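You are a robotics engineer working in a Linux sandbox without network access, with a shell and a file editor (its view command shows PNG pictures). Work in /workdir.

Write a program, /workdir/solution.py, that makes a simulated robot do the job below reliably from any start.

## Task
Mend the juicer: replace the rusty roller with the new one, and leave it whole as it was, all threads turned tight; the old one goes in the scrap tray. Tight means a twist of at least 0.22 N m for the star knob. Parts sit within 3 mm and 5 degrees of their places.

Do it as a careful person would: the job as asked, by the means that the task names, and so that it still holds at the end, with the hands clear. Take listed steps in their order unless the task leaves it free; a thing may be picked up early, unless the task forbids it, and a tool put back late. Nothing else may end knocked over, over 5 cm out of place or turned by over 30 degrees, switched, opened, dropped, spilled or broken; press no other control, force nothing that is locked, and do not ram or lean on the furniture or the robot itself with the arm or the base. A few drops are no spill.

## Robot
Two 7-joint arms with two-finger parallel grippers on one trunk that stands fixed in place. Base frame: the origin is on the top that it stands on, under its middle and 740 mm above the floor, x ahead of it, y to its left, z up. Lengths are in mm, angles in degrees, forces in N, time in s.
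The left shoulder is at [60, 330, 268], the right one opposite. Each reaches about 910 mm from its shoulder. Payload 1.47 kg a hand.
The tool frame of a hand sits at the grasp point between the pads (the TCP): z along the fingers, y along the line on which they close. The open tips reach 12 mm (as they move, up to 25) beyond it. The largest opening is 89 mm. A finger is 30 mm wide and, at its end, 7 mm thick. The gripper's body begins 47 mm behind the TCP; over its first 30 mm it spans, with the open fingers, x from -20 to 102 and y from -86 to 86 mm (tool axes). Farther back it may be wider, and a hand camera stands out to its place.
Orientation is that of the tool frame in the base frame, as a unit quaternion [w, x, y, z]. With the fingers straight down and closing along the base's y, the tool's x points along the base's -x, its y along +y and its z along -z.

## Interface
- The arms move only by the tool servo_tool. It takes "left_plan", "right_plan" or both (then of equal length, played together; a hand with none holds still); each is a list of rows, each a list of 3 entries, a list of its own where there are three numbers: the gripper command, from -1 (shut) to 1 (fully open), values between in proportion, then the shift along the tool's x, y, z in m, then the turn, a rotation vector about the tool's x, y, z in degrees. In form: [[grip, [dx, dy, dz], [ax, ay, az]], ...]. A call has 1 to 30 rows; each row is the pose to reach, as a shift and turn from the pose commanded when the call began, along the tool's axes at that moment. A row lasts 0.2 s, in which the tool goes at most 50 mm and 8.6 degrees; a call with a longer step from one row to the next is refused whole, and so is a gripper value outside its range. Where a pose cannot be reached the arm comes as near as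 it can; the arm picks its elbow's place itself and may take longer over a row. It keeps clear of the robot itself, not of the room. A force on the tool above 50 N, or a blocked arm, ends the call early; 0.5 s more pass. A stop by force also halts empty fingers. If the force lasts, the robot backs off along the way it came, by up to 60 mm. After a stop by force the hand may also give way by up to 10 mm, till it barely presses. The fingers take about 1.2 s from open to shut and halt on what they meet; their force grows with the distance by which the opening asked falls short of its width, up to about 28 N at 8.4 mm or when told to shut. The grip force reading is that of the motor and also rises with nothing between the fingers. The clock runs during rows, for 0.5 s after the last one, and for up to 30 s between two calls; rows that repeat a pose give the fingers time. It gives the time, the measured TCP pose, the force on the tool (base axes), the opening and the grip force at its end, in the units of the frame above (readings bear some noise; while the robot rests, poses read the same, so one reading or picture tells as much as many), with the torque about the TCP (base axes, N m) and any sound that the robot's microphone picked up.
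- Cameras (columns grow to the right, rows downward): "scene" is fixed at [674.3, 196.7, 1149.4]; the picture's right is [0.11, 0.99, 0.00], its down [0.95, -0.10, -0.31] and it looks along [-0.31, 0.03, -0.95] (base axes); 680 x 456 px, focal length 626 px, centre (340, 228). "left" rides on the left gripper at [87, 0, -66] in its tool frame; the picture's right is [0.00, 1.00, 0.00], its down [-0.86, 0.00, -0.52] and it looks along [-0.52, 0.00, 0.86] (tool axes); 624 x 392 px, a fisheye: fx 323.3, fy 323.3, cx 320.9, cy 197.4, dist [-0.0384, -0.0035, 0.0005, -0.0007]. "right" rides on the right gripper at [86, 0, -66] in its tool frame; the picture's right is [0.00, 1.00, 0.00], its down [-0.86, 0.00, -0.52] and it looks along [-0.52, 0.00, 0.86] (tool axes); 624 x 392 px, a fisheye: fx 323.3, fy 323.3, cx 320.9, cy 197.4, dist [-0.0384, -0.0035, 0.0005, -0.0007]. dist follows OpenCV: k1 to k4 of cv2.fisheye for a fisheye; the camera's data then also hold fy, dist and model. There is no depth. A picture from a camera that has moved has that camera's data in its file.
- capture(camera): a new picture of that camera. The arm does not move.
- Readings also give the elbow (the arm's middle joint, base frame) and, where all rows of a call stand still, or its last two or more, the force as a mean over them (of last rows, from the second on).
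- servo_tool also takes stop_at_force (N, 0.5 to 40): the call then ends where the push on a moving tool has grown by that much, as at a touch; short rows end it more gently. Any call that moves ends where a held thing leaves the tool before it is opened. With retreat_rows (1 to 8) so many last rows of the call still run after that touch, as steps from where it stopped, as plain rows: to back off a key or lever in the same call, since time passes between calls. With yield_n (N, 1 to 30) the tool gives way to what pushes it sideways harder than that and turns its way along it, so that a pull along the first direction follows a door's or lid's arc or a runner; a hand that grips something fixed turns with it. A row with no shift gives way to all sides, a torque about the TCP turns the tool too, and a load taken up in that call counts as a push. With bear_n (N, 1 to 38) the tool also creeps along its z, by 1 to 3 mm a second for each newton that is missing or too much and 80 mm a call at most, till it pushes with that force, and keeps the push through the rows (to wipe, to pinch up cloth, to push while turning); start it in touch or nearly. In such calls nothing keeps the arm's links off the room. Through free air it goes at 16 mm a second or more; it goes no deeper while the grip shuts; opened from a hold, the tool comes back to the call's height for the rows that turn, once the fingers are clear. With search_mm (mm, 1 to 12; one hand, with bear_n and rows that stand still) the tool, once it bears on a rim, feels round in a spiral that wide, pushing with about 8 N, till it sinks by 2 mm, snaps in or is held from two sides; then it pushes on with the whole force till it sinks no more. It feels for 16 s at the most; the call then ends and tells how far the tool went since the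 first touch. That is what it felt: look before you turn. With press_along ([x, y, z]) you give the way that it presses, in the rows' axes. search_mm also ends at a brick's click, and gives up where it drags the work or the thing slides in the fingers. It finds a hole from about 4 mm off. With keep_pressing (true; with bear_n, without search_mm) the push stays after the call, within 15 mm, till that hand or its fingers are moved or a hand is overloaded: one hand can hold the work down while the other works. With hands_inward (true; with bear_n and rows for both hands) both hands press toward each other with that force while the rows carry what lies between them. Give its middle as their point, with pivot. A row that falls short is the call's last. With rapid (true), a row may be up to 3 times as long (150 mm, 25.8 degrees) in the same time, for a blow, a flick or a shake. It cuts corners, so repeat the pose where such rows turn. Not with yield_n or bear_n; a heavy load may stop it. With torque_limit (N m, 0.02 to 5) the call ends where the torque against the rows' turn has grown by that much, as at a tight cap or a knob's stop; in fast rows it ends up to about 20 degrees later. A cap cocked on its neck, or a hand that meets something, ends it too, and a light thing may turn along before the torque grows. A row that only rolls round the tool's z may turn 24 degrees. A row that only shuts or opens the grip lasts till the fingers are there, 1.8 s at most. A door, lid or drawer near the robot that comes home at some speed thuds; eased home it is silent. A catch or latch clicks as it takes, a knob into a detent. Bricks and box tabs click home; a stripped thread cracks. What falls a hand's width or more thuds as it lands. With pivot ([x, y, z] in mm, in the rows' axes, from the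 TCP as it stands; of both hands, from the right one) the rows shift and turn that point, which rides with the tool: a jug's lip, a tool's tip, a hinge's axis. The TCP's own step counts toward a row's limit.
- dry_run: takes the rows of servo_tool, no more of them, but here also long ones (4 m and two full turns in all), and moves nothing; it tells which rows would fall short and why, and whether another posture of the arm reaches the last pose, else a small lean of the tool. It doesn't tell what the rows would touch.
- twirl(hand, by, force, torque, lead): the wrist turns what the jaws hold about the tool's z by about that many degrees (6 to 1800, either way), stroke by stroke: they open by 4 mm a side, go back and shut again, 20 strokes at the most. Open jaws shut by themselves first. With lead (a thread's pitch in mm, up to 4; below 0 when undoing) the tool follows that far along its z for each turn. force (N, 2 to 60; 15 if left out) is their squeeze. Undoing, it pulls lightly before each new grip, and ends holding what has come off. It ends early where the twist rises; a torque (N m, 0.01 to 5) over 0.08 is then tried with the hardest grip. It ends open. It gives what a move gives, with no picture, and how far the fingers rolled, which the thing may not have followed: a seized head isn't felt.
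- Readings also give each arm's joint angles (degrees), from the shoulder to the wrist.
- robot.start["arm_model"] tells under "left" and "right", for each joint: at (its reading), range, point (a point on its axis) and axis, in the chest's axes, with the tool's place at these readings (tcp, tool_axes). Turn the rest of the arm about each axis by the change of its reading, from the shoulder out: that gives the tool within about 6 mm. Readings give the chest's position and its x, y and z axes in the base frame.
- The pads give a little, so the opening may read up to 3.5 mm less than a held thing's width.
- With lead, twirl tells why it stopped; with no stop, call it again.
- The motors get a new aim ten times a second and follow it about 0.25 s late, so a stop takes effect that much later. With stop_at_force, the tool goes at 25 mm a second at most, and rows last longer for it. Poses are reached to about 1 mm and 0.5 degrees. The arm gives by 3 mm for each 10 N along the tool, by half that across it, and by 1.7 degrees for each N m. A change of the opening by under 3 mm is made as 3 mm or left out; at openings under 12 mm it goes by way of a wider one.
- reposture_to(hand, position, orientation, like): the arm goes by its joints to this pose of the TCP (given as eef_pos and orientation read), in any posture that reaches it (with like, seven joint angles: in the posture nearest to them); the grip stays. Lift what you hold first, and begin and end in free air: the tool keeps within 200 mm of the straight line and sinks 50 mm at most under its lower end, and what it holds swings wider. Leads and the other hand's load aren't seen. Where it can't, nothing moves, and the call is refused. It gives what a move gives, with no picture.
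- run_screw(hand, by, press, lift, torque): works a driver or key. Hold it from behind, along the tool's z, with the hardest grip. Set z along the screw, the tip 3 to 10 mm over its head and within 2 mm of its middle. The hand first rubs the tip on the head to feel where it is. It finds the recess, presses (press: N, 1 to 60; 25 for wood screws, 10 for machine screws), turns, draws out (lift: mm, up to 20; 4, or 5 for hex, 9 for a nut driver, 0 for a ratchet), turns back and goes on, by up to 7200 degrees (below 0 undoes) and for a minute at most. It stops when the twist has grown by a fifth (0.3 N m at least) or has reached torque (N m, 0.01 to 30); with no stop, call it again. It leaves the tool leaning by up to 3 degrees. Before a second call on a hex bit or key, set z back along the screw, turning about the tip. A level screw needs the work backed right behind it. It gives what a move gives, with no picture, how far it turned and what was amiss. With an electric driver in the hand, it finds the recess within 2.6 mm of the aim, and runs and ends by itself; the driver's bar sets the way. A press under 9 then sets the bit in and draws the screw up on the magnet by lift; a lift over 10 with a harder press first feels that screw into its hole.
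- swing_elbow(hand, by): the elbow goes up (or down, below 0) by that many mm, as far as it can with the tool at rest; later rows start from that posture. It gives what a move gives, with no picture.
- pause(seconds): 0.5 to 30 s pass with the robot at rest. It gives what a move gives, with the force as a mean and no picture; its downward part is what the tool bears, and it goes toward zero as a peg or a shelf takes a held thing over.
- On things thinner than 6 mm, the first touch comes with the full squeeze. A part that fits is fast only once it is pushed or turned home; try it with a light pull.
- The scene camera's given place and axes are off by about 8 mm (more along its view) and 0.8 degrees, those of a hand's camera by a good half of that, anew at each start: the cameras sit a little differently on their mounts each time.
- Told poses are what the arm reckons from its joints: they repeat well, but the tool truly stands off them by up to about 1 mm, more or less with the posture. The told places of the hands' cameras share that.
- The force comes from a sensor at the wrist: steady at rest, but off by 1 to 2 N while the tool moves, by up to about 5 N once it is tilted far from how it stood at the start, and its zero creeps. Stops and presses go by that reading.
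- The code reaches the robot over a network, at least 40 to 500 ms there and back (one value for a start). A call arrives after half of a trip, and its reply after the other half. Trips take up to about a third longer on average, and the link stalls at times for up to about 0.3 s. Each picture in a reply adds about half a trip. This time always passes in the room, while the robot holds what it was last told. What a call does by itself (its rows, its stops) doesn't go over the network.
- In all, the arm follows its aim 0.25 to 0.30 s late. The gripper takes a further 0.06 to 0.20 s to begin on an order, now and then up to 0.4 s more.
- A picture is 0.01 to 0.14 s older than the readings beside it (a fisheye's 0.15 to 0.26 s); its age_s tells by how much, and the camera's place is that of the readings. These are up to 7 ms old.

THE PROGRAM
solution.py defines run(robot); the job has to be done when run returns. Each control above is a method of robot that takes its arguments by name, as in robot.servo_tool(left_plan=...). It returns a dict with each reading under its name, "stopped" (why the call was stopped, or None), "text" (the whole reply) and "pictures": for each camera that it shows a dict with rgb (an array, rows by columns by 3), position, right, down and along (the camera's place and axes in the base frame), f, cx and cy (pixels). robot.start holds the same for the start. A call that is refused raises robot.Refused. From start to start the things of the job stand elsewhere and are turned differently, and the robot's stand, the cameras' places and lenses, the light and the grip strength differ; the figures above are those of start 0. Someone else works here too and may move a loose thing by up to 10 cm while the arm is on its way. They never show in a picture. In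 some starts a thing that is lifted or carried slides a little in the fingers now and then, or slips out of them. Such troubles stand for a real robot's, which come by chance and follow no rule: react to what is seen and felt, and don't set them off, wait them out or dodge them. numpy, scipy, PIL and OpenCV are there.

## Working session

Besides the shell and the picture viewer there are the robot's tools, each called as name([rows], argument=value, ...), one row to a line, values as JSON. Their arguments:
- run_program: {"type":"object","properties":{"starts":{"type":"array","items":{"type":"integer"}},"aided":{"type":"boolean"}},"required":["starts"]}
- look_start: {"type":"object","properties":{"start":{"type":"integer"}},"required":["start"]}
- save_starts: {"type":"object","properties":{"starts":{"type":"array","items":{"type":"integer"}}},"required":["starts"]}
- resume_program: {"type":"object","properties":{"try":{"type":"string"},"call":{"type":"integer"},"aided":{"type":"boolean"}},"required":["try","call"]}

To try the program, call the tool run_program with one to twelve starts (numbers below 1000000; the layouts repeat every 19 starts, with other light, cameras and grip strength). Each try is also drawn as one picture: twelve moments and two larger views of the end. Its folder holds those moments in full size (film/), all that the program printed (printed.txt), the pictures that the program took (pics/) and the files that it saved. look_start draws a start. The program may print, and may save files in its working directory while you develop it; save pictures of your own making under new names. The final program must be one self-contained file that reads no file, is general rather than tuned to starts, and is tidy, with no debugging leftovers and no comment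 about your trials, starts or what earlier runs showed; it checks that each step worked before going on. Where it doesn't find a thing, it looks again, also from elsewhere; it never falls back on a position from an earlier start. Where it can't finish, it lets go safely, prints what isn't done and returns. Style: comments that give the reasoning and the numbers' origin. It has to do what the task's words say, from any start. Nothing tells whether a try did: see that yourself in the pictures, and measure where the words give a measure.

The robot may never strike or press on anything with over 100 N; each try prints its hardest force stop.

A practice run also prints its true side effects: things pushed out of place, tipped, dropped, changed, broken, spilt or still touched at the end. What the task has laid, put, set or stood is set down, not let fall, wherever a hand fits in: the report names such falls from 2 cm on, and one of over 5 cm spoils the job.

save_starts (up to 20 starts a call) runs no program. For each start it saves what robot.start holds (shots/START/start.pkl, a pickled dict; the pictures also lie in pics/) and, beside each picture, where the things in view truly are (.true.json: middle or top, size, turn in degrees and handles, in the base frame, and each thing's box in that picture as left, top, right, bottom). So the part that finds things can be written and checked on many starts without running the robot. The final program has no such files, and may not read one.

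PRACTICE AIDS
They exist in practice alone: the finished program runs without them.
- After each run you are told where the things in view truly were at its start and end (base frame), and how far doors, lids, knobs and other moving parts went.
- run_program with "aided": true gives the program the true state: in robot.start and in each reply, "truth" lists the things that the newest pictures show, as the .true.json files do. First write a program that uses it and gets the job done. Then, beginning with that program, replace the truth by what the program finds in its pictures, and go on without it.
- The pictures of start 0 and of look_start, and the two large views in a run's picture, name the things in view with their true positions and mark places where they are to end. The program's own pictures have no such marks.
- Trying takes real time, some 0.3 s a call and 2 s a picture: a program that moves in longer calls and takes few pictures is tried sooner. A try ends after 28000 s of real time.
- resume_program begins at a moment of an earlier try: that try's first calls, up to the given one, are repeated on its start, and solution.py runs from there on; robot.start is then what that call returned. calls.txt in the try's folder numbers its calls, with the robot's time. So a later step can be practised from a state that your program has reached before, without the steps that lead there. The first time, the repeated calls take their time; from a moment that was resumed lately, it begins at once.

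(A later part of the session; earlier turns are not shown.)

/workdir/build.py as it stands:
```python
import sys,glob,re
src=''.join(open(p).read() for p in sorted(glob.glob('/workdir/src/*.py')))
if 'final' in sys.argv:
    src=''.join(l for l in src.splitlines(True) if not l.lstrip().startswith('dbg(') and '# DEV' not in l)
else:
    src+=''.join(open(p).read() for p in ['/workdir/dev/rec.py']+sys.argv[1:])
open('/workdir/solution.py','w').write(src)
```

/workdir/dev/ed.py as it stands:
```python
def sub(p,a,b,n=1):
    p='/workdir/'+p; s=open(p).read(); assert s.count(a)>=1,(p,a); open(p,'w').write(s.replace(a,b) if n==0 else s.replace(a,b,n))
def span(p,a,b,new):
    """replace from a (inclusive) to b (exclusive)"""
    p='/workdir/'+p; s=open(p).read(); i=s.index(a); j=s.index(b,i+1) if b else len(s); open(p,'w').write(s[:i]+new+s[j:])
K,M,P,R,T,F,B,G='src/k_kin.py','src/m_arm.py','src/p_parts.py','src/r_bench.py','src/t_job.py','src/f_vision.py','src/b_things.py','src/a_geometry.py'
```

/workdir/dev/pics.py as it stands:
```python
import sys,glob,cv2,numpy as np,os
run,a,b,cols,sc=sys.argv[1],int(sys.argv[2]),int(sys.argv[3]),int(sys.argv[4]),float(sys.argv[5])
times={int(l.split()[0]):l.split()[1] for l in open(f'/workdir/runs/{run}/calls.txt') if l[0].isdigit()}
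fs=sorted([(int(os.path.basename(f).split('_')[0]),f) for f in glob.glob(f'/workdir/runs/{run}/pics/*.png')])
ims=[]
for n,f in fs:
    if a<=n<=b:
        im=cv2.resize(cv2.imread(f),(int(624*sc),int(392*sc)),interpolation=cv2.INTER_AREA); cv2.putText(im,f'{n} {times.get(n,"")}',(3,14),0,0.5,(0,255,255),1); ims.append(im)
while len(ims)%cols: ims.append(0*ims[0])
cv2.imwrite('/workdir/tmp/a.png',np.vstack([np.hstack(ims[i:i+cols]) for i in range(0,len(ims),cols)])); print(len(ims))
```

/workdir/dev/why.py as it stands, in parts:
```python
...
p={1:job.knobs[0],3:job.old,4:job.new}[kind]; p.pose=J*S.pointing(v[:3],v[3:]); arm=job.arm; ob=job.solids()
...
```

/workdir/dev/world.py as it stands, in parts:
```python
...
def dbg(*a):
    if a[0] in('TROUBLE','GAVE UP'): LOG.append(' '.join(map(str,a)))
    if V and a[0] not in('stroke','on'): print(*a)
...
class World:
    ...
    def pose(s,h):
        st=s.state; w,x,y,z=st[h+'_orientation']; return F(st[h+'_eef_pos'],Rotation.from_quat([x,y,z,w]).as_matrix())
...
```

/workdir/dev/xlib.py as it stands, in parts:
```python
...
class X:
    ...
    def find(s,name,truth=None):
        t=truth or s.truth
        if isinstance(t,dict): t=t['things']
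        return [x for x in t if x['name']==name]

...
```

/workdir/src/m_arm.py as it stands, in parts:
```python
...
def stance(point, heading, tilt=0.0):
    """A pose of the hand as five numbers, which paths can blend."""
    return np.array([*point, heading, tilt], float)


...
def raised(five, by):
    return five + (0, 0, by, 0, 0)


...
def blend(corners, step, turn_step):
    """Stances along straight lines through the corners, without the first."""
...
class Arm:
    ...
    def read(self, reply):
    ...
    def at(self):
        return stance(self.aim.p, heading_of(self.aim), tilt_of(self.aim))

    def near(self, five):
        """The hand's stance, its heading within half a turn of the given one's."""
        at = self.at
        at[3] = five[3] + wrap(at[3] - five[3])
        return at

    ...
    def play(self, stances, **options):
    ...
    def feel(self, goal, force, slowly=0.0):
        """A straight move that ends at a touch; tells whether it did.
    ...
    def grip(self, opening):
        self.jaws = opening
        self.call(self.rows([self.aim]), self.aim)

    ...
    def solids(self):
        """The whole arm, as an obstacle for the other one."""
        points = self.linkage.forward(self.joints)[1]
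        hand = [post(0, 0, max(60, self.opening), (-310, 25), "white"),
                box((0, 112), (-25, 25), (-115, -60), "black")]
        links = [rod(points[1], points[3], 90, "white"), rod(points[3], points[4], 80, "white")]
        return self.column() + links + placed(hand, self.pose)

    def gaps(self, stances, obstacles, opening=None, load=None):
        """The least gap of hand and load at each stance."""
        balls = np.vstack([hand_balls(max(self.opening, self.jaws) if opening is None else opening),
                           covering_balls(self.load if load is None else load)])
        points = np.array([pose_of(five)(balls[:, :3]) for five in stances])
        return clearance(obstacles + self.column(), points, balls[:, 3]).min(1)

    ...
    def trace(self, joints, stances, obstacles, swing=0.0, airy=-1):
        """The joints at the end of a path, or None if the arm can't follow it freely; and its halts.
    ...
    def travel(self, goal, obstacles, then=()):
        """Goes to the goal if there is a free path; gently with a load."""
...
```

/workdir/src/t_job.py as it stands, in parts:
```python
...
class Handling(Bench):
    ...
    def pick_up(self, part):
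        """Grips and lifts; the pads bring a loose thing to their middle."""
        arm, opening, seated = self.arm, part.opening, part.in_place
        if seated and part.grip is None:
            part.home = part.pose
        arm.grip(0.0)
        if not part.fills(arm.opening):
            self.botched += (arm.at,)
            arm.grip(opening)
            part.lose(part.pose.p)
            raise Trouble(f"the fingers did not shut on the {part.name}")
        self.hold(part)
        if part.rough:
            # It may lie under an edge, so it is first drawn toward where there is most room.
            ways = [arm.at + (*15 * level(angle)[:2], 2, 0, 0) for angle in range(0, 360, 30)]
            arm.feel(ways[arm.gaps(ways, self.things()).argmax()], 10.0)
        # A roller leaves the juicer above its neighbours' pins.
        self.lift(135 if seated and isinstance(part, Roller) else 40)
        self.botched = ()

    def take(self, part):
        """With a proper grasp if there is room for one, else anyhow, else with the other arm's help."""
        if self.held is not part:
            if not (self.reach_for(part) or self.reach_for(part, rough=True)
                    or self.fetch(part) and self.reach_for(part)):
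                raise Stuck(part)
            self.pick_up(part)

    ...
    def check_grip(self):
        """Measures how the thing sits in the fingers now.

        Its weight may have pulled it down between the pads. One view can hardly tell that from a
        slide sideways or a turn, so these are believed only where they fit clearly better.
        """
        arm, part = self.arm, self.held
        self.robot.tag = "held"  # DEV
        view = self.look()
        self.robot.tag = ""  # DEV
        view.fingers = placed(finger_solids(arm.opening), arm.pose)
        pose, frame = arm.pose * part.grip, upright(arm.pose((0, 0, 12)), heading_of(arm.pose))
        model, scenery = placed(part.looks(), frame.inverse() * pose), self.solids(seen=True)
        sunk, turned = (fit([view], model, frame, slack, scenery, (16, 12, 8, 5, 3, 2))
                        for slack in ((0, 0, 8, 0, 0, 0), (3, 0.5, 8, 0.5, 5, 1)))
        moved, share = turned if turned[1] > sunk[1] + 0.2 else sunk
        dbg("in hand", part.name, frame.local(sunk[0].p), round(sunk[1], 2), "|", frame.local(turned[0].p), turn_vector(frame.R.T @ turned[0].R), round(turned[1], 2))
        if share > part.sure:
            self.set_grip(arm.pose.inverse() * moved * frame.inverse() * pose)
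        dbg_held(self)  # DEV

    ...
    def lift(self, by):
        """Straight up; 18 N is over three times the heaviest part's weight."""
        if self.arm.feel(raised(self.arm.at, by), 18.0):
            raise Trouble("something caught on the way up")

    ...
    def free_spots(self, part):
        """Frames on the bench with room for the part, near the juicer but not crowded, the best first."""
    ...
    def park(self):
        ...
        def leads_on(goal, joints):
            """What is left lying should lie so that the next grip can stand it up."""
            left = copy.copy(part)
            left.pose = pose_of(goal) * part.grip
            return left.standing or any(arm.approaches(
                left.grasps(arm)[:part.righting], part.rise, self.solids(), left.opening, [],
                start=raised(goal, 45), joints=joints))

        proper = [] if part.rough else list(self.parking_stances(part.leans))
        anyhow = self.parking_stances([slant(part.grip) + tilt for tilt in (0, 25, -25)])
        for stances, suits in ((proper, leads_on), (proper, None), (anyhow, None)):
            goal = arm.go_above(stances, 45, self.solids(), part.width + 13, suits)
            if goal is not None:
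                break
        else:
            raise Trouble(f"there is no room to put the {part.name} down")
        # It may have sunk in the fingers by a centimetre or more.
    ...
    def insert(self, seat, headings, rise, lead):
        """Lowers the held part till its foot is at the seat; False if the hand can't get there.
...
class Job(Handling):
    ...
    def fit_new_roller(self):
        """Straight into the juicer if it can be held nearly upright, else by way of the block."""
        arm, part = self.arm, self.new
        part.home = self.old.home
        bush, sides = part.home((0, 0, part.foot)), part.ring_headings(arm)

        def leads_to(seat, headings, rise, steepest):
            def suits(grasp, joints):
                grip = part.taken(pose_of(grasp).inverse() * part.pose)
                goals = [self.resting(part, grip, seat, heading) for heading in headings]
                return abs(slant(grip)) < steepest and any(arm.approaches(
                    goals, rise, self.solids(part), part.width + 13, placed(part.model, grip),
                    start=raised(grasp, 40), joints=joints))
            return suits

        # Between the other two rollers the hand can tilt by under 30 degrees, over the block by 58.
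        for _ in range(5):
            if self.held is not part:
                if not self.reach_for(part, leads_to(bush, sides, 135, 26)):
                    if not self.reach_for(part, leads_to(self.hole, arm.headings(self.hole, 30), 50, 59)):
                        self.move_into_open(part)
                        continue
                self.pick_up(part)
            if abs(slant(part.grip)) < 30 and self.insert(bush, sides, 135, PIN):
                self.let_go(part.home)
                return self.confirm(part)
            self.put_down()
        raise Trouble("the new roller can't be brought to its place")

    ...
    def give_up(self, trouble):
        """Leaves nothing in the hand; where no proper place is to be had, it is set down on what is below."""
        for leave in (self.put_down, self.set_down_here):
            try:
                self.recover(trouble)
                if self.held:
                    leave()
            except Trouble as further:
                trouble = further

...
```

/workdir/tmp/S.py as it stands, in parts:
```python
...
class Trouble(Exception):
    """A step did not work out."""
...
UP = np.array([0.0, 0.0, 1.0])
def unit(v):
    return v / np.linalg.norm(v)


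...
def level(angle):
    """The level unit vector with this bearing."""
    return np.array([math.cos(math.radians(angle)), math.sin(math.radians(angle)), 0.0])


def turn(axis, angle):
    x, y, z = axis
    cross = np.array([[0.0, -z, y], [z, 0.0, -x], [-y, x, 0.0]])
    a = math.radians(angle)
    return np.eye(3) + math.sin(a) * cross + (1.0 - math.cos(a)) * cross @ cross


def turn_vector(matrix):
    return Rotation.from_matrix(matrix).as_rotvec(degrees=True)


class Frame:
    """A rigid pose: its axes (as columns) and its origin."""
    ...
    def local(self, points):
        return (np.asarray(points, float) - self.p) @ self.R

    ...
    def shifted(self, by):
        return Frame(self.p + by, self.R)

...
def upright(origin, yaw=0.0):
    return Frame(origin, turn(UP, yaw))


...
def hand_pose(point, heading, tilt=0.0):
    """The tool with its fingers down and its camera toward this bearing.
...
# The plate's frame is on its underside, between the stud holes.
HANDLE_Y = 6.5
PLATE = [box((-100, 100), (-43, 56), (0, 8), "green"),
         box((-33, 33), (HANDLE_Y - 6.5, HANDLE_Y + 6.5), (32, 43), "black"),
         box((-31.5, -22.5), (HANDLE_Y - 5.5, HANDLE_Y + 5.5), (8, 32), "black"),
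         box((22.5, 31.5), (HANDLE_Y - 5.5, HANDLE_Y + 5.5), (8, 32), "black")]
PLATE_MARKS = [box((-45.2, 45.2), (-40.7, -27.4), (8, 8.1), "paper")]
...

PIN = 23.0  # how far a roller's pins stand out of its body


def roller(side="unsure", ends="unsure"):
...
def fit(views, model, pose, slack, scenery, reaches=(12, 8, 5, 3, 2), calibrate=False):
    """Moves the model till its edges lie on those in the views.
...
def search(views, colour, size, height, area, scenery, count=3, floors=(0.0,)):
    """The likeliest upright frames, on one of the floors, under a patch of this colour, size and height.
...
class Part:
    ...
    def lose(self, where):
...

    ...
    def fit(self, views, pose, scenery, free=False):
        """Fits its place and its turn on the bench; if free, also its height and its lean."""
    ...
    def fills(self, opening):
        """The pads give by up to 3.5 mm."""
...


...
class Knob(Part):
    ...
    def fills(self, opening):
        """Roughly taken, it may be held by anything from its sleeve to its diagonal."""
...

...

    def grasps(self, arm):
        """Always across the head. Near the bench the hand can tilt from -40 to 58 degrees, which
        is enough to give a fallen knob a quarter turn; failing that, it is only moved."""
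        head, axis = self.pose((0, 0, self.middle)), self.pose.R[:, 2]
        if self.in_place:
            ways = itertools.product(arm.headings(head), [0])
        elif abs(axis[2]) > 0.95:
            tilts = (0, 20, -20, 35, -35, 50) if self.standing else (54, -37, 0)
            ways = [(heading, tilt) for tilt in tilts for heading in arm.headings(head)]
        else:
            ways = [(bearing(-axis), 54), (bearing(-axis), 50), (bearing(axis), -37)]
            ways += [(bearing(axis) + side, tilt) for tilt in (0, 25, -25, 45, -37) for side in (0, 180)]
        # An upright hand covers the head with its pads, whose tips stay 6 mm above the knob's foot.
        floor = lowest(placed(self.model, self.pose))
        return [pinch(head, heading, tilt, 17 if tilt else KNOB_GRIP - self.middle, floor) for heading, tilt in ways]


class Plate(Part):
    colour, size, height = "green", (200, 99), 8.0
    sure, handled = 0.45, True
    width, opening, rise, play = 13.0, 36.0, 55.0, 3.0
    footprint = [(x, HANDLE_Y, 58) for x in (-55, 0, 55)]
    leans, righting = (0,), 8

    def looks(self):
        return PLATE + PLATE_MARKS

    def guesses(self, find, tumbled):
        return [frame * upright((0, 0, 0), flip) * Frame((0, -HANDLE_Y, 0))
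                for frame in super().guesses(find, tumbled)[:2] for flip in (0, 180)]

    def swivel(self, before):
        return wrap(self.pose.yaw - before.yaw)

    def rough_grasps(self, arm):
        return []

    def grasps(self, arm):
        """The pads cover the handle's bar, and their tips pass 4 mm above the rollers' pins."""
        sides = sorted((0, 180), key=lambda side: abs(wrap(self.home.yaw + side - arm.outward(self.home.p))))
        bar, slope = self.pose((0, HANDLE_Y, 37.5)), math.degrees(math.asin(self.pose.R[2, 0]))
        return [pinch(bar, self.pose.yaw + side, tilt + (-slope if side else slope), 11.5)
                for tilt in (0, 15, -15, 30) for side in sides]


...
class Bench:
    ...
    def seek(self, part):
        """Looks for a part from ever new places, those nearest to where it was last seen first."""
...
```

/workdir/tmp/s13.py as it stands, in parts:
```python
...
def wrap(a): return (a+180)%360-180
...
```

```bash
cd /workdir; awk '/STEP fitting/,0' runs/037_start408/trace.txt | grep -v "reposture\|travel/move\|capture" | sed 's/ T=.*op=/ op=/; s/q=\[[^]]*\]//' | cut -c1-170 | head -64
```

```text
STEP fitting the new roller
locate new roller 1 4 [0.62, 0.46, 0.23, 0.16] (array([315.19, -49.79,  22.01]), array([-0.61,  0.79,  0.  ]), 61.3) 1.5 err [-0.3  0.2  0. ] roller tilt 90
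  #258  t=525.8 fit_new_roller/reach_for/descend/feel r n=7 {'stop_at_force': 5.0} p=[ 497.6 -592.4   56.1] h=82.4 ti=52.2 F=[-0.07  0.7  -0.68] op=54.0 gf=0.1 
locate new roller 1 4 [0.62, 0.29, 0.18, 0.17] (array([314.92, -49.66,  22.01]), array([-0.61,  0.79,  0.  ]), 44.1) 0.3 err [-0.4  0.5  0. ] roller tilt 90
  #260  t=528.7 fit_new_roller/reach_for/descend/feel r n=7 {'stop_at_force': 5.0} p=[ 497.2 -592.5   30.7] h=82.4 ti=52.2 F=[-0.05  0.58 -0.56] op=54.0 gf=0.0 
  #261  t=530.4 fit_new_roller/pick_up/grip r n=1  p=[ 497.3 -592.5   30.8] h=82.4 ti=52.2 F=[-0.05  0.64 -0.36] op=43.3 gf=27.4 
grip new roller [-0.76  0.   13.37] [-0.61 -0.   -0.79]
   held err [-0.29  0.41 -0.36] tilt 90 slant 37.8
  #262  t=533.2 fit_new_roller/pick_up/lift/feel r n=10 {'stop_at_force': 18.0} p=[ 497.1 -592.5   70.2] h=82.3 ti=52.1 F=[ 0.12  0.56 -5.55] op=43.3 gf=27.2 
in hand new roller [0.   0.   0.59] 0.78 | [1.39 0.18 1.06] [ 0.21  2.37 -0.01] 0.85
   held err [-0.23  0.42  1.16] tilt 1 slant 37.8
  #268  t=542.6 put_down/stand_in_block/insert/feel r n=6 {'stop_at_force': 5.0} p=[ 489.2 -469.2  105. ] h=-18.1 ti=-37.9 F=[-0.05  0.56 -5.73] op=43.3 gf=27.9 
in hand new roller [0.  0.  0.7] 0.38 | [1.03 0.5  0.4 ] [ 0.27  2.46 -0.05] 0.92
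   held err [-0.7   1.27  1.78] tilt 1 slant 35.3
  #270  t=544.7 put_down/stand_in_block/insert/feel r n=4 {'stop_at_force': 5.0} p=[ 488.2 -469.   100.8] h=-18.0 ti=-35.4 F=[ 0.18  0.53 -5.58] op=43.3 gf=27.6 
  #271  t=548.0 stand_in_block/insert/touch_down/feel r n=16 {'stop_at_force': 7.0} p=[ 487.7 -469.1   76.4] h=-18.0 ti=-35.4 F=[ 0.1  0.6 -5.5] op=43.3 gf=27.3  STOP sto
depth 2.029738656146762 [-0.21 -0.01  2.03]
  #272  t=549.5 put_down/stand_in_block/let_go/grip r n=1  p=[ 487.9 -469.2   77.7] h=-18.0 ti=-35.4 F=[-0.01  0.61 -2.07] op=56.6 gf=0.1 
  #273  t=553.9 stand_in_block/let_go/lift/feel r n=18 {'stop_at_force': 18.0} p=[ 487.6 -469.5  157.5] h=-18.0 ti=-35.4 F=[-0.07  0.48 -0.67] op=56.6 gf=0.0 
locate new roller 1 5 [0.83, 0.69, 0.3, 0.17, 0.14] (array([219.47,  19.31,  65.  ]), array([0., 0., 1.]), 44.9) 1.4 err [-0.2  0.8 -1. ] roller tilt 0
  #278  t=560.7 fit_new_roller/reach_for/descend/feel r n=11 {'stop_at_force': 5.0} p=[ 480.2 -466.6  137.7] h=-17.8 ti=0.2 F=[-0.08  0.3  -0.54] op=71.4 gf=0.1 
locate new roller 1 5 [0.71, 0.63, 0.24, 0.21, 0.19] (array([219.06,  19.21,  65.  ]), array([0., 0., 1.]), 44.8) 0.4 err [-0.6  1.  -1. ] roller tilt 0
  #280  t=564.1 fit_new_roller/reach_for/descend/feel r n=10 {'stop_at_force': 5.0} p=[ 479.8 -466.8   98.2] h=-17.8 ti=0.2 F=[-0.23  0.57 -0.59] op=71.4 gf=0.1 
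  #281  t=566.5 fit_new_roller/pick_up/grip r n=1  p=[ 479.6 -466.6   98.3] h=-17.9 ti=-0.0 F=[-0.33  0.55 -0.39] op=43.3 gf=27.6 
grip new roller [-0.32  0.   33.3 ] [-0. -0. -1.]
   held err [ 1.79  0.01 -1.  ] tilt 0 slant 0.0
  #282  t=569.4 fit_new_roller/pick_up/lift/feel r n=10 {'stop_at_force': 18.0} p=[ 479.3 -466.8  138. ] h=-17.9 ti=-0.0 F=[-0.38  0.41 -5.45] op=43.3 gf=27.5 
in hand new roller [0.   0.   6.69] 0.16 | [-0.79  0.18  4.68] [-0.11 -0.59  0.01] 0.15
   held err [ 1.38  0.22 25.  ] tilt 1 slant 0.0
  #288  t=583.1 fit_new_roller/insert/feel r n=20 {'stop_at_force': 5.0} p=[ 318.3 -351.9  151.5] h=-74.8 ti=0.0 F=[-0.1  0.6 -5.3] op=43.3 gf=27.6 
  #289  t=584.5 fit_new_roller/insert/feel r n=3 {'stop_at_force': 5.0} p=[ 317.9 -351.5  146.4] h=-74.8 ti=0.0 F=[-0.08  0.42 -5.35] op=43.3 gf=27.6 
in hand new roller [0.   0.   0.68] 0.11 | [-2.   -0.1  -4.03] [-0.08 -5.51  0.  ] 0.23
   held err [ 0.83  0.03 25.1 ] tilt 0 slant 0.0
  #291  t=586.4 fit_new_roller/insert/feel r n=3 {'stop_at_force': 5.0} p=[ 318.  -351.8  141.6] h=-74.8 ti=0.1 F=[-0.15  0.4  -5.5 ] op=43.3 gf=27.5 
  #292  t=588.0 fit_new_roller/insert/touch_down/feel r n=16 {'stop_at_force': 7.0} p=[ 318.2 -351.8  140.1] h=-74.8 ti=0.1 F=[-0.7  0.5 -3.3] op=43.3 gf=28.0  STOP stopp
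depth 24.79901543901852 [ 0.08 -0.4  24.8 ]
  #293  t=605.4 fit_new_roller/insert r n=3 {'bear_n': 12, 'search_mm': 5} p=[ 318.  -357.2  141. ] h=-73.5 ti=0.0 F=[-1.42  0.23  2.57] op=43.3 gf=27.8 
  #294  t=606.9 fit_new_roller/insert/touch_down/feel r n=16 {'stop_at_force': 7.0} p=[ 319.4 -357.3  140.9] h=-73.5 ti=0.1 F=[-0.2  0.7 -2.9] op=43.3 gf=28.0  STOP stopp
searched 25.59901543901853 [ 1.28 -5.9  25.6 ]
TROUBLE the new roller did not go into its place ['fit_new_roller', 'insert']
  #295  t=611.7 recover/feel r n=20 {'stop_at_force': 25.0} p=[ 319.1 -357.4  241.2] h=-73.5 ti=0.3 F=[-0.4  0.4 -5.4] op=43.3 gf=28.1 
  #296  t=614.2 recover/feel r n=8 {'stop_at_force': 25.0} p=[ 319.4 -358.2  270.2] h=-73.5 ti=0.3 F=[-0.32  0.37 -5.48] op=43.3 gf=27.6 
in hand new roller [0.   0.   5.84] 0.1 | [0.02 0.   1.45] [-0.01 -7.62 -0.01] 0.14
   held err [-1.57  0.55 24.91] tilt 5 slant 0.0
  #301  t=619.4 fit_new_roller/insert/feel r n=20 {'stop_at_force': 5.0} p=[ 318.4 -351.8  218.1] h=-75.0 ti=-0.4 F=[-0.2  0.4 -5.4] op=43.3 gf=28.2  STOP stopped in row 
TROUBLE the new roller met something above its place ['fit_new_roller', 'insert']
  #302  t=622.8 recover/feel r n=13 {'stop_at_force': 25.0} p=[ 317.9 -351.2  269.8] h=-75.0 ti=-0.1 F=[-0.42  0.38 -5.38] op=43.3 gf=27.3 
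in hand new roller [ 0.    0.   -0.95] 0.16 | [ 0.46  0.06 -1.11] [-0.03 -4.58  0.01] 0.29
   held err [-2.4   0.18 23.79] tilt 5 slant 0.0
  #308  t=632.3 put_down/stand_in_block/insert/feel r n=6 {'stop_at_force': 5.0} p=[ 481.4 -466.   145.6] h=-17.8 ti=0.2 F=[-0.4  0.6 -4.9] op=43.3 gf=27.7  STOP stopped 
TROUBLE the new roller met something above its place ['put_down', 'stand_in_block', 'insert']
  #309  t=637.1 recover/feel r n=20 {'stop_at_force': 25.0} p=[ 481.1 -466.5  245. ] h=-17.9 ti=0.1 F=[-0.1  0.4 -5.4] op=43.3 gf=27.8 
  #310  t=639.3 recover/feel r n=7 {'stop_at_force': 25.0} p=[ 481.  -466.8  269.6] h=-17.9 ti=0.1 F=[-0.17  0.38 -5.52] op=43.3 gf=28.0 
in hand new roller [0.   0.   5.47] 0.13 | [2.01 0.04 4.46] [-0.06 -6.01 -0.  ] 0.1
   held err [-2.51  0.62 25.82] tilt 6 slant 0.0
  #315  t=647.6 fit_new_roller/insert/feel r n=20 {'stop_at_force': 5.0} p=[ 318.8 -352.3  220.1] h=-75.0 ti=-0.5 F=[-0.4  0.  -3.5] op=43.3 gf=27.9  STOP stopped in row 
TROUBLE the new roller met something above its place ['fit_new_roller', 'insert']
  #316  t=650.8 recover/feel r n=12 {'stop_at_force': 25.0} p=[ 317.7 -352.   270.3] h=-75.1 ti=-0.2 F=[-0.35  0.39 -5.35] op=43.3 gf=27.4 
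in hand new roller [ 0.    0.   -2.04] 0.18 | [-0.75  0.15 -0.89] [-0.07 -5.75  0.01] 0.34
   held err [-3.45  0.13 26.5 ] tilt 6 slant 0.0
  #322  t=660.1 put_down/stand_in_block/insert/feel r n=6 {'stop_at_force': 5.0} p=[ 481.2 -466.2  147.5] h=-17.9 ti=-0.1 F=[-0.4  0.2 -5.5] op=43.3 gf=28.4  STOP stopped
TROUBLE the new roller met something above its place ['put_down', 'stand_in_block', 'insert']
  #323  t=664.9 recover/feel r n=20 {'stop_at_force': 25.0} p=[ 480.4 -466.7  245.6] h=-17.9 ti=0.2 F=[-0.2  0.4 -5.5] op=43.3 gf=27.4 
  #324  t=667.1 recover/feel r n=7 {'stop_at_force': 25.0} p=[ 480.8 -466.5  270. ] h=-17.9 ti=0.2 F=[-0.31  0.32 -5.34] op=43.3 gf=27.6 
```

```bash
cd /workdir; python3 - <<'E'
import glob,re
for f in sorted(glob.glob('runs/0[23]*/trace.txt')):
    L=open(f).read().split('\n'); out=[]
    for i,l in enumerate(L):
        m=re.match(r'in hand (.*?) \[\s*(\S+)\s+(\S+)\s+(\S+)\s*\] (\S+) \| .* (\S+)$',l)
        if m and 'held err' in L[i+1]:
            e=[float(x) for x in re.search(r'\[(.*?)\]',L[i+1]).group(1).split()]
            z,s1,s2=float(m.group(4)),float(m.group(5)),float(m.group(6))
            if abs(e[2])>3 or abs(z)>5 or max(s1,s2)<0.5: out.append(f"{m.group(1)[:5]} z={z:.0f} s={s1},{s2} err={e[2]:.0f}")
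    if out and '408' not in f: print(f[5:-10],' ; '.join(out)[:230])
E
grep -h "^parked" runs/0[23]*/trace.txt | awk '{h=$4; if (h>3||h<-3) printf "%s:%.0f ", $3,h} END{print NR}'; awk '$2>420 && $2<500' runs/036_start402/calls.txt | awk '{printf "%s:%s:%s ", $1,$2,substr($4,1,5)}'; ls runs/036_start402/pics/*.png | wc -l; python3 dev/pics.py 036_start402 180 270 4 0.6
```

```text
021_start18 cheek z=-5 s=0.71,0.91 err=1
024_start27 new r z=0 s=0.82,0.84 err=57 ; new r z=0 s=0.77,0.83 err=23 ; new r z=-5 s=0.61,0.71 err=67 ; new r z=-0 s=0.45,0.72 err=33 ; cheek z=2 s=0.65,0.92 err=45 ; cheek z=0 s=0.93,0.93 err=29 ; star  z=-1 s=0.88,0.98 err=35 ; star  z=0 
024_start33 rusty z=0 s=0.0,0.0 err=-2 ; rusty z=0 s=0.0,0.0 err=-2
030_start242 star  z=-3 s=0.6,0.83 err=8 ; star  z=0 s=0.68,0.62 err=8
030_start26 new r z=0 s=0.28,0.44 err=1 ; new r z=-0 s=0.26,0.26 err=1
032_start300 rusty z=-6 s=0.74,0.98 err=1
032_start305 cheek z=-5 s=0.5,0.92 err=0
032_start317 star  z=0 s=0.67,0.89 err=4 ; star  z=-0 s=0.95,0.98 err=4
033_start327 star  z=-5 s=0.71,0.9 err=0
roller:9 plate:5 knob:9 knob:6 knob:26 knob:26 knob:5 plate:6 knob:5 knob:5 plate:17 213
175:420.2:repos 176:420.7:dry_r 177:425.2:servo 178:426.8:repos 179:427.3:captu 180:428.1:dry_r 181:432.3:servo 182:433.8:repos 183:434.3:captu 184:436.7:dry_r 185:440.3:servo 186:441.9:repos 187:442.4:captu 188:445.1:dry_r 189:447.9:servo 190:448.3:captu 191:451.1:dry_r 192:453.9:servo 193:454.5:captu 194:457.3:dry_r 195:459.9:servo 196:460.4:captu 197:463.4:dry_r 198:467.3:servo 199:468.8:repos 200:469.3:captu 201:472.2:dry_r 202:476.6:servo 203:478.1:repos 204:479.6:repos 205:480.2:dry_r 206:482.0:servo 207:483.5:repos 208:484.1:captu 209:487.2:dry_r 210:491.0:servo 211:492.8:repos 212:494.2:repos 213:494.8:dry_r 214:497.4:servo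 215:498.1:captu 273
16
```

View /workdir/tmp/a.png

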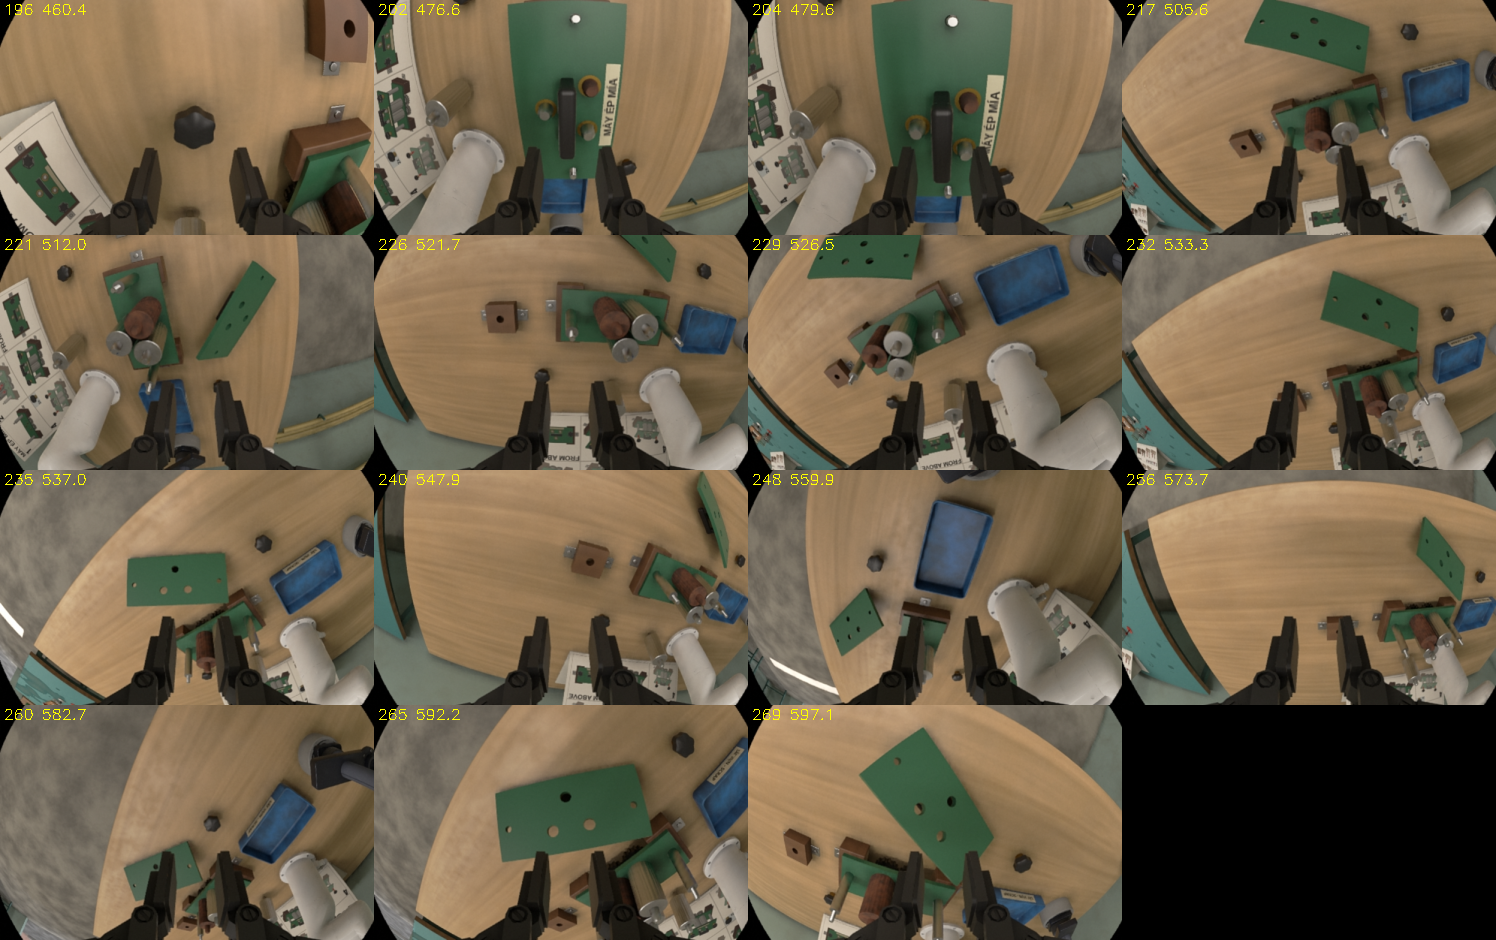

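```bash
cd /workdir; rm -rf tmp/src_036; cp -r src tmp/src_036; cat > tmp/p5.py <<'E'
import sys; sys.path.insert(0,'dev')
from ed import *
span(T,'''        sunk, turned = (fit([view], model, frame, slack''','''        if share > part.sure:''','''
        def fitted(sink):
            sunk, turned = (fit([view], model, frame.shifted(-sink * UP), slack, scenery, (16, 12, 8, 5, 3, 2))
                            for slack in ((0, 0, 8, 0, 0, 0), (3, 0.5, 8, 0.5, 5, 1)))
            dbg("in hand", part.name, frame.local(sunk[0].p), round(sunk[1], 2), "|", frame.local(turned[0].p), turn_vector(frame.R.T @ turned[0].R), round(turned[1], 2))
            return turned if turned[1] > sunk[1] + 0.2 else sunk

        moved, share = fitted(0)
        if share < 0.65:
            # A fit draws it in from about 5 mm, but it can slide by the pads' whole 30 mm and still be held.
            further = max(map(fitted, (-9, 9, 18, 27)), key=lambda found: found[1])
            moved, share = further if further[1] > share + 0.1 else (moved, share)
''')
sub(T,'''        # A roller leaves the juicer above its neighbours' pins.
        self.lift(135 if seated''','''        self.lift(OVER_PINS if seated''')
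sub(T,'leads_to(bush, sides, 135, 26)','leads_to(bush, sides, OVER_PINS, 26)')
sub(T,'self.insert(bush, sides, 135, PIN)','self.insert(bush, sides, OVER_PINS, PIN)')
sub(B,'''PIN = 23.0  # how far a roller's pins stand out of its body
''','''PIN = 23.0  # how far a roller's pins stand out of its body
OVER_PINS = 160.0  # lifted so far, a roller clears its neighbours even after a slide of 30 mm in the fingers
''')
sub(T,'''        arm.grip(0.0)
        if not part.fills(arm.opening):
''','''        arm.grip(0.0)
        if part is self.plate and part.rough:
            self.draw_upright(part)
        if not part.fills(arm.opening):
''')
sub(T,'''    def take(self, part):
''','''    def draw_upright(self, plate):
        """Pinched by its raised edge and drawn up over the other, the plate turns till it hangs between the pads."""
        arm, (low, high), x = self.arm, plate.long_edges(), level(plate.pose.yaw)
        arm.feel(stance((*low[:2], arm.at[2] + low[2] + PLATE_WIDTH - high[2] + 8), arm.at[3]), 25.0)
        arm.grip(0.0)
        y = np.sign(plate.pose.R[2, 1]) * UP
        middle = arm.pose((0, 0, 24 - BITE + PLATE_WIDTH / 2))
        plate.pose = Frame(middle, np.column_stack([x, y, np.cross(x, y)])) * Frame((0, -HANDLE_Y, 0))

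    def lay_over(self, plate):
        """Stands the hanging plate on its lower edge, and lets it down onto its underside.

        It leans on one pad, like a ladder on a wall, as that pad moves away. From 55 degrees on,
        where the handle would meet the other finger, it tips over by itself.
        """
        arm, obstacles, leans = self.arm, self.solids(), np.radians((0, 25, 40, 55))
        for spot, side in itertools.product(itertools.islice(self.free_spots(plate), 25), (0, 180)):
            way = -(hand_pose((0, 0, 0), spot.yaw + side) * plate.grip).R[:, 2]
            foot = spot((0, HANDLE_Y, 24 - BITE)) - PLATE_WIDTH / 2 * way
            # With the fingers 40 mm apart, the pad is 16 mm ahead of where it held the plate.
            path = [stance(foot + max(along - 16, 0) * way + up * UP, spot.yaw + side)
                    for along, up in zip(PLATE_WIDTH * np.sin(leans), PLATE_WIDTH * np.cos(leans))]
            if arm.gaps(path, obstacles, 40, []).min() > 5 and arm.travel(raised(path[0], 45), obstacles, path):
                break
        else:
            raise Trouble("there is no room to turn the cheek plate over")
        if not arm.feel(raised(path[0], -20), 4.0, 40.0):
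            raise Trouble("the cheek plate did not come to rest on the bench")
        dbg("on edge", arm.pose.p - path[0][:3])
        self.held, arm.load = None, []
        plate.lose(spot.p)
        arm.grip(40.0)
        arm.play(blend([arm.near(path[0]), *path[1:]], 5.0, 3.0), stop_at_force=15)
        self.lift(plate.rise)
        self.seek(plate)

    def take(self, part):
''')
sub(T,'''        proper = [] if part.rough else''','''        if part is self.plate and part.rough:
            return self.lay_over(part)
        proper = [] if part.rough else''')
sub(T,'for leave in (self.put_down, self.set_down_here):','for leave in (self.put_down, self.park, self.set_down_here):')
sub(B,'''HANDLE_Y = 6.5
''','''HANDLE_Y, PLATE_WIDTH = 6.5, 99.0
BITE = 20.0  # how far the fingers' tips may reach in from a long edge, well short of the handle
''')
span(P,'''    width, opening, rise, play = 13.0, 36.0, 55.0, 3.0
''','''    def grasps(self, arm):
        """The pads cover the handle's bar''','''    rise, play = 55.0, 3.0
    footprint = [(x, HANDLE_Y, 58) for x in (-55, 0, 55)]
    leans, righting = (0,), 8

    @property
    def width(self):
        """That of its handle; roughly taken, it is held by its two faces."""
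        return 8.0 if self.rough else 13.0

    @property
    def opening(self):
        return 48.0 if self.rough else 36.0

    def looks(self):
        return PLATE + PLATE_MARKS

    def guesses(self, find, tumbled):
        """Flat; or overturned, when it rests on its handle and a long edge at a slope of 39 degrees."""
        frames = super().guesses(find, tumbled)[:2]
        for frame in find(self.colour, (200, 80), 37)[:2] if tumbled else []:
            frames += [frame * Frame(37.4 * UP, turn((1, 0, 0), roll)) for roll in (141, -141)]
        return [frame * upright((0, 0, 0), flip) * Frame((0, -HANDLE_Y, 0)) for frame in frames for flip in (0, 180)]

    def swivel(self, before):
        return wrap(self.pose.yaw - before.yaw)

    def long_edges(self):
        """Their middles, the lower one first."""
        return sorted(self.pose([(0, HANDLE_Y + side * PLATE_WIDTH / 2, 4) for side in (-1, 1)]), key=lambda p: p[2])

    def rough_grasps(self, arm):
        """Where it slopes by over 30 degrees, the upright fingers straddle its raised edge."""
        low, high = self.long_edges()
        slope = unit(high - low)
        if slope[2] < 0.5:
            return []
        middle = high - 0.55 * BITE / slope[2] * slope
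        return [stance((*middle[:2], high[2] + 24 - BITE), self.pose.yaw + side) for side in (0, 180)]

''')
sub(P,'''                for tilt in (0, 15, -15, 30) for side in sides]''','''                for tilt in (0, 15, -15, 30) for side in sides if self.pose.R[2, 2] > 0]''')
E
python3 tmp/p5.py; python3 build.py; sed -n '/def check_grip/,/def let_go/p' src/t_job.py; cat dev/fake.py | head -30 | cut -c1-160; cat dev/why.py | head -20 | cut -c1-160
```

```text
    def check_grip(self):
        """Measures how the thing sits in the fingers now.

        Its weight may have pulled it down between the pads. One view can hardly tell that from a
        slide sideways or a turn, so these are believed only where they fit clearly better.
        """
        arm, part = self.arm, self.held
        self.robot.tag = "held"  # DEV
        view = self.look()
        self.robot.tag = ""  # DEV
        view.fingers = placed(finger_solids(arm.opening), arm.pose)
        pose, frame = arm.pose * part.grip, upright(arm.pose((0, 0, 12)), heading_of(arm.pose))
        model, scenery = placed(part.looks(), frame.inverse() * pose), self.solids(seen=True)

        def fitted(sink):
            sunk, turned = (fit([view], model, frame.shifted(-sink * UP), slack, scenery, (16, 12, 8, 5, 3, 2))
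                            for slack in ((0, 0, 8, 0, 0, 0), (3, 0.5, 8, 0.5, 5, 1)))
            dbg("in hand", part.name, frame.local(sunk[0].p), round(sunk[1], 2), "|", frame.local(turned[0].p), turn_vector(frame.R.T @ turned[0].R), round(turned[1], 2))
            return turned if turned[1] > sunk[1] + 0.2 else sunk

        moved, share = fitted(0)
        if share < 0.65:
            # A fit draws it in from about 5 mm, but it can slide by the pads' whole 30 mm and still be held.
            further = max(map(fitted, (-9, 9, 18, 27)), key=lambda found: found[1])
            moved, share = further if further[1] > share + 0.1 else (moved, share)
        if share > part.sure:
            self.set_grip(arm.pose.inverse() * moved * frame.inverse() * pose)
        dbg_held(self)  # DEV

    def let_go(self, pose):
"""kinematic stand-in for the robot, to test planning offline"""
import pickle,sys,numpy as np
sys.path.insert(0,'/workdir'); sys.path.insert(0,'/workdir/tmp')
import solution as S
from scipy.spatial.transform import Rotation
from lay import things
class Fake:
    class Refused(Exception): pass
    def __init__(s,i):
        s.start=pickle.load(open(f'/workdir/shots/{i}/start.pkl','rb')); s.start['truth']=things(i); s.state=dict(s.start); s.state.pop('pictures'); s.state['st
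        s.K={h:S.Linkage(s.start['arm_model'][h],S.Frame(s.start['chest position'],np.array(s.start['chest axes']).T)) for h in('left','right')}
    def servo_tool(s,**k):
        h='left' if 'left_plan' in k else 'right'; st=s.state
        w,x,y,z=st[h+'_orientation']; P=S.Frame(st[h+'_eef_pos'],Rotation.from_quat([x,y,z,w]).as_matrix()); q=np.array(st[h+'_joint angles'],float)
        rows=k[h+'_plan']; assert 1<=len(rows)<=30; pd=np.zeros(3); pr=np.zeros(3); Q=P
        for g,d,r in rows:
            d=np.array(d)*1000; r=np.array(r)
            assert np.linalg.norm(d-pd)<=50.01,(d,pd)
            N=P.nudged(np.r_[d,r]); tv=S.turn_vector(Q.R.T@N.R)
            assert np.linalg.norm(tv)<=8.6 or (np.linalg.norm(tv[:2])<1e-3 and abs(tv[2])<=24),tv
            pd,pr=d,r; Q=N
            q2=s.K[h].follow(q,Q); assert q2 is not None,'unreachable'; q=q2
        x,y,z,w=Rotation.from_matrix(Q.R).as_quat()
        st.update({h+'_eef_pos':Q.p,h+'_orientation':[w,x,y,z],h+'_joint angles':q,h+'_opening':(g+1)*44.5,'t':st['t']+0.2*len(rows)+0.9})
        return dict(st)
    def swing_elbow(s,**k): return dict(s.state)
    def dry_run(s,**k): return dict(text='every row is in reach',stopped=None)
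    def capture(s,**k): return dict(text='',stopped=None,pictures={})
if __name__=='__main__':
    for i in sys.argv[1:]:
"""why.py start kind x y z ax ay az [noplate]"""
import sys; sys.path.insert(0,'/workdir/dev')
import world as Wd, numpy as np, collections, itertools
from world import S,F,World,Job
i,kind=int(sys.argv[1]),int(sys.argv[2]); v=list(map(float,sys.argv[3:9]))
W=Wd.W=World(i); job=Job(W); W.bind(job); job.survey(); J=W.J
for k in job.knobs: k.pose=None
if 'noplate' in sys.argv: job.plate.pose=None
p={1:job.knobs[0],3:job.old,4:job.new}[kind]; p.pose=J*S.pointing(v[:3],v[3:]); arm=job.arm; ob=job.solids()
for rough in (False,True):
    p.rough=rough; g=p.rough_grasps(arm) if rough else p.grasps(arm)
    if not g: continue
    gap=arm.gaps(g,ob,p.opening,[]); ok=[x for x,y in zip(g,gap) if y>=2.5]; sp=[x for x in ok if arm.spans([x])]
    up=[x for x in sp if arm.gaps(S.blend([x,S.raised(x,p.rise)],8.,8.),ob,p.opening,[]).min()>=2.5]
    rt=list(itertools.islice(arm.approaches(up,p.rise,ob,p.opening,[]),3))
    print('rough',rough,len(g),'gap',len(ok),'best',gap.max().round(1),'span',len(sp),'vertical',len(up),'route',len(rt))
    for x in (up or sp)[:3]: print('   ',J.local(x[:3]),round(S.wrap(x[3]-J.yaw)),x[4])
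```

```bash
cd /workdir && ls && wc -l src/*.py && cat dev/w.sh && python3 build.py && (time dev/w.sh | awk '{n++} $4!="ok" || NF>10 {print} END{print n" run"}')
```

```text
MUJOCO_LOG.TXT
build.py
dev
pics
runs
shots
solution.py
src
start0
tmp
trace.txt
    40 src/0_head.py
   172 src/a_geometry.py
    79 src/b_things.py
   280 src/f_vision.py
    69 src/k_kin.py
   414 src/m_arm.py
   292 src/p_parts.py
   240 src/r_bench.py
   717 src/t_job.py
  2303 total
#!/bin/bash
cd /workdir; (timeout 560 python3 dev/world.py 0 1 2 3 4 5 6 7 8 9 "$@" > tmp/o1.txt 2>&1 &  timeout 560 python3 dev/world.py 10 11 12 13 14 15 16 17 18 "$@" > tmp/o2.txt 2>&1; wait); cat tmp/o1.txt tmp/o2.txt | cut -c1-260
19 run
real	3m24.558s
user	5m31.809s
sys	0m0.379s
```

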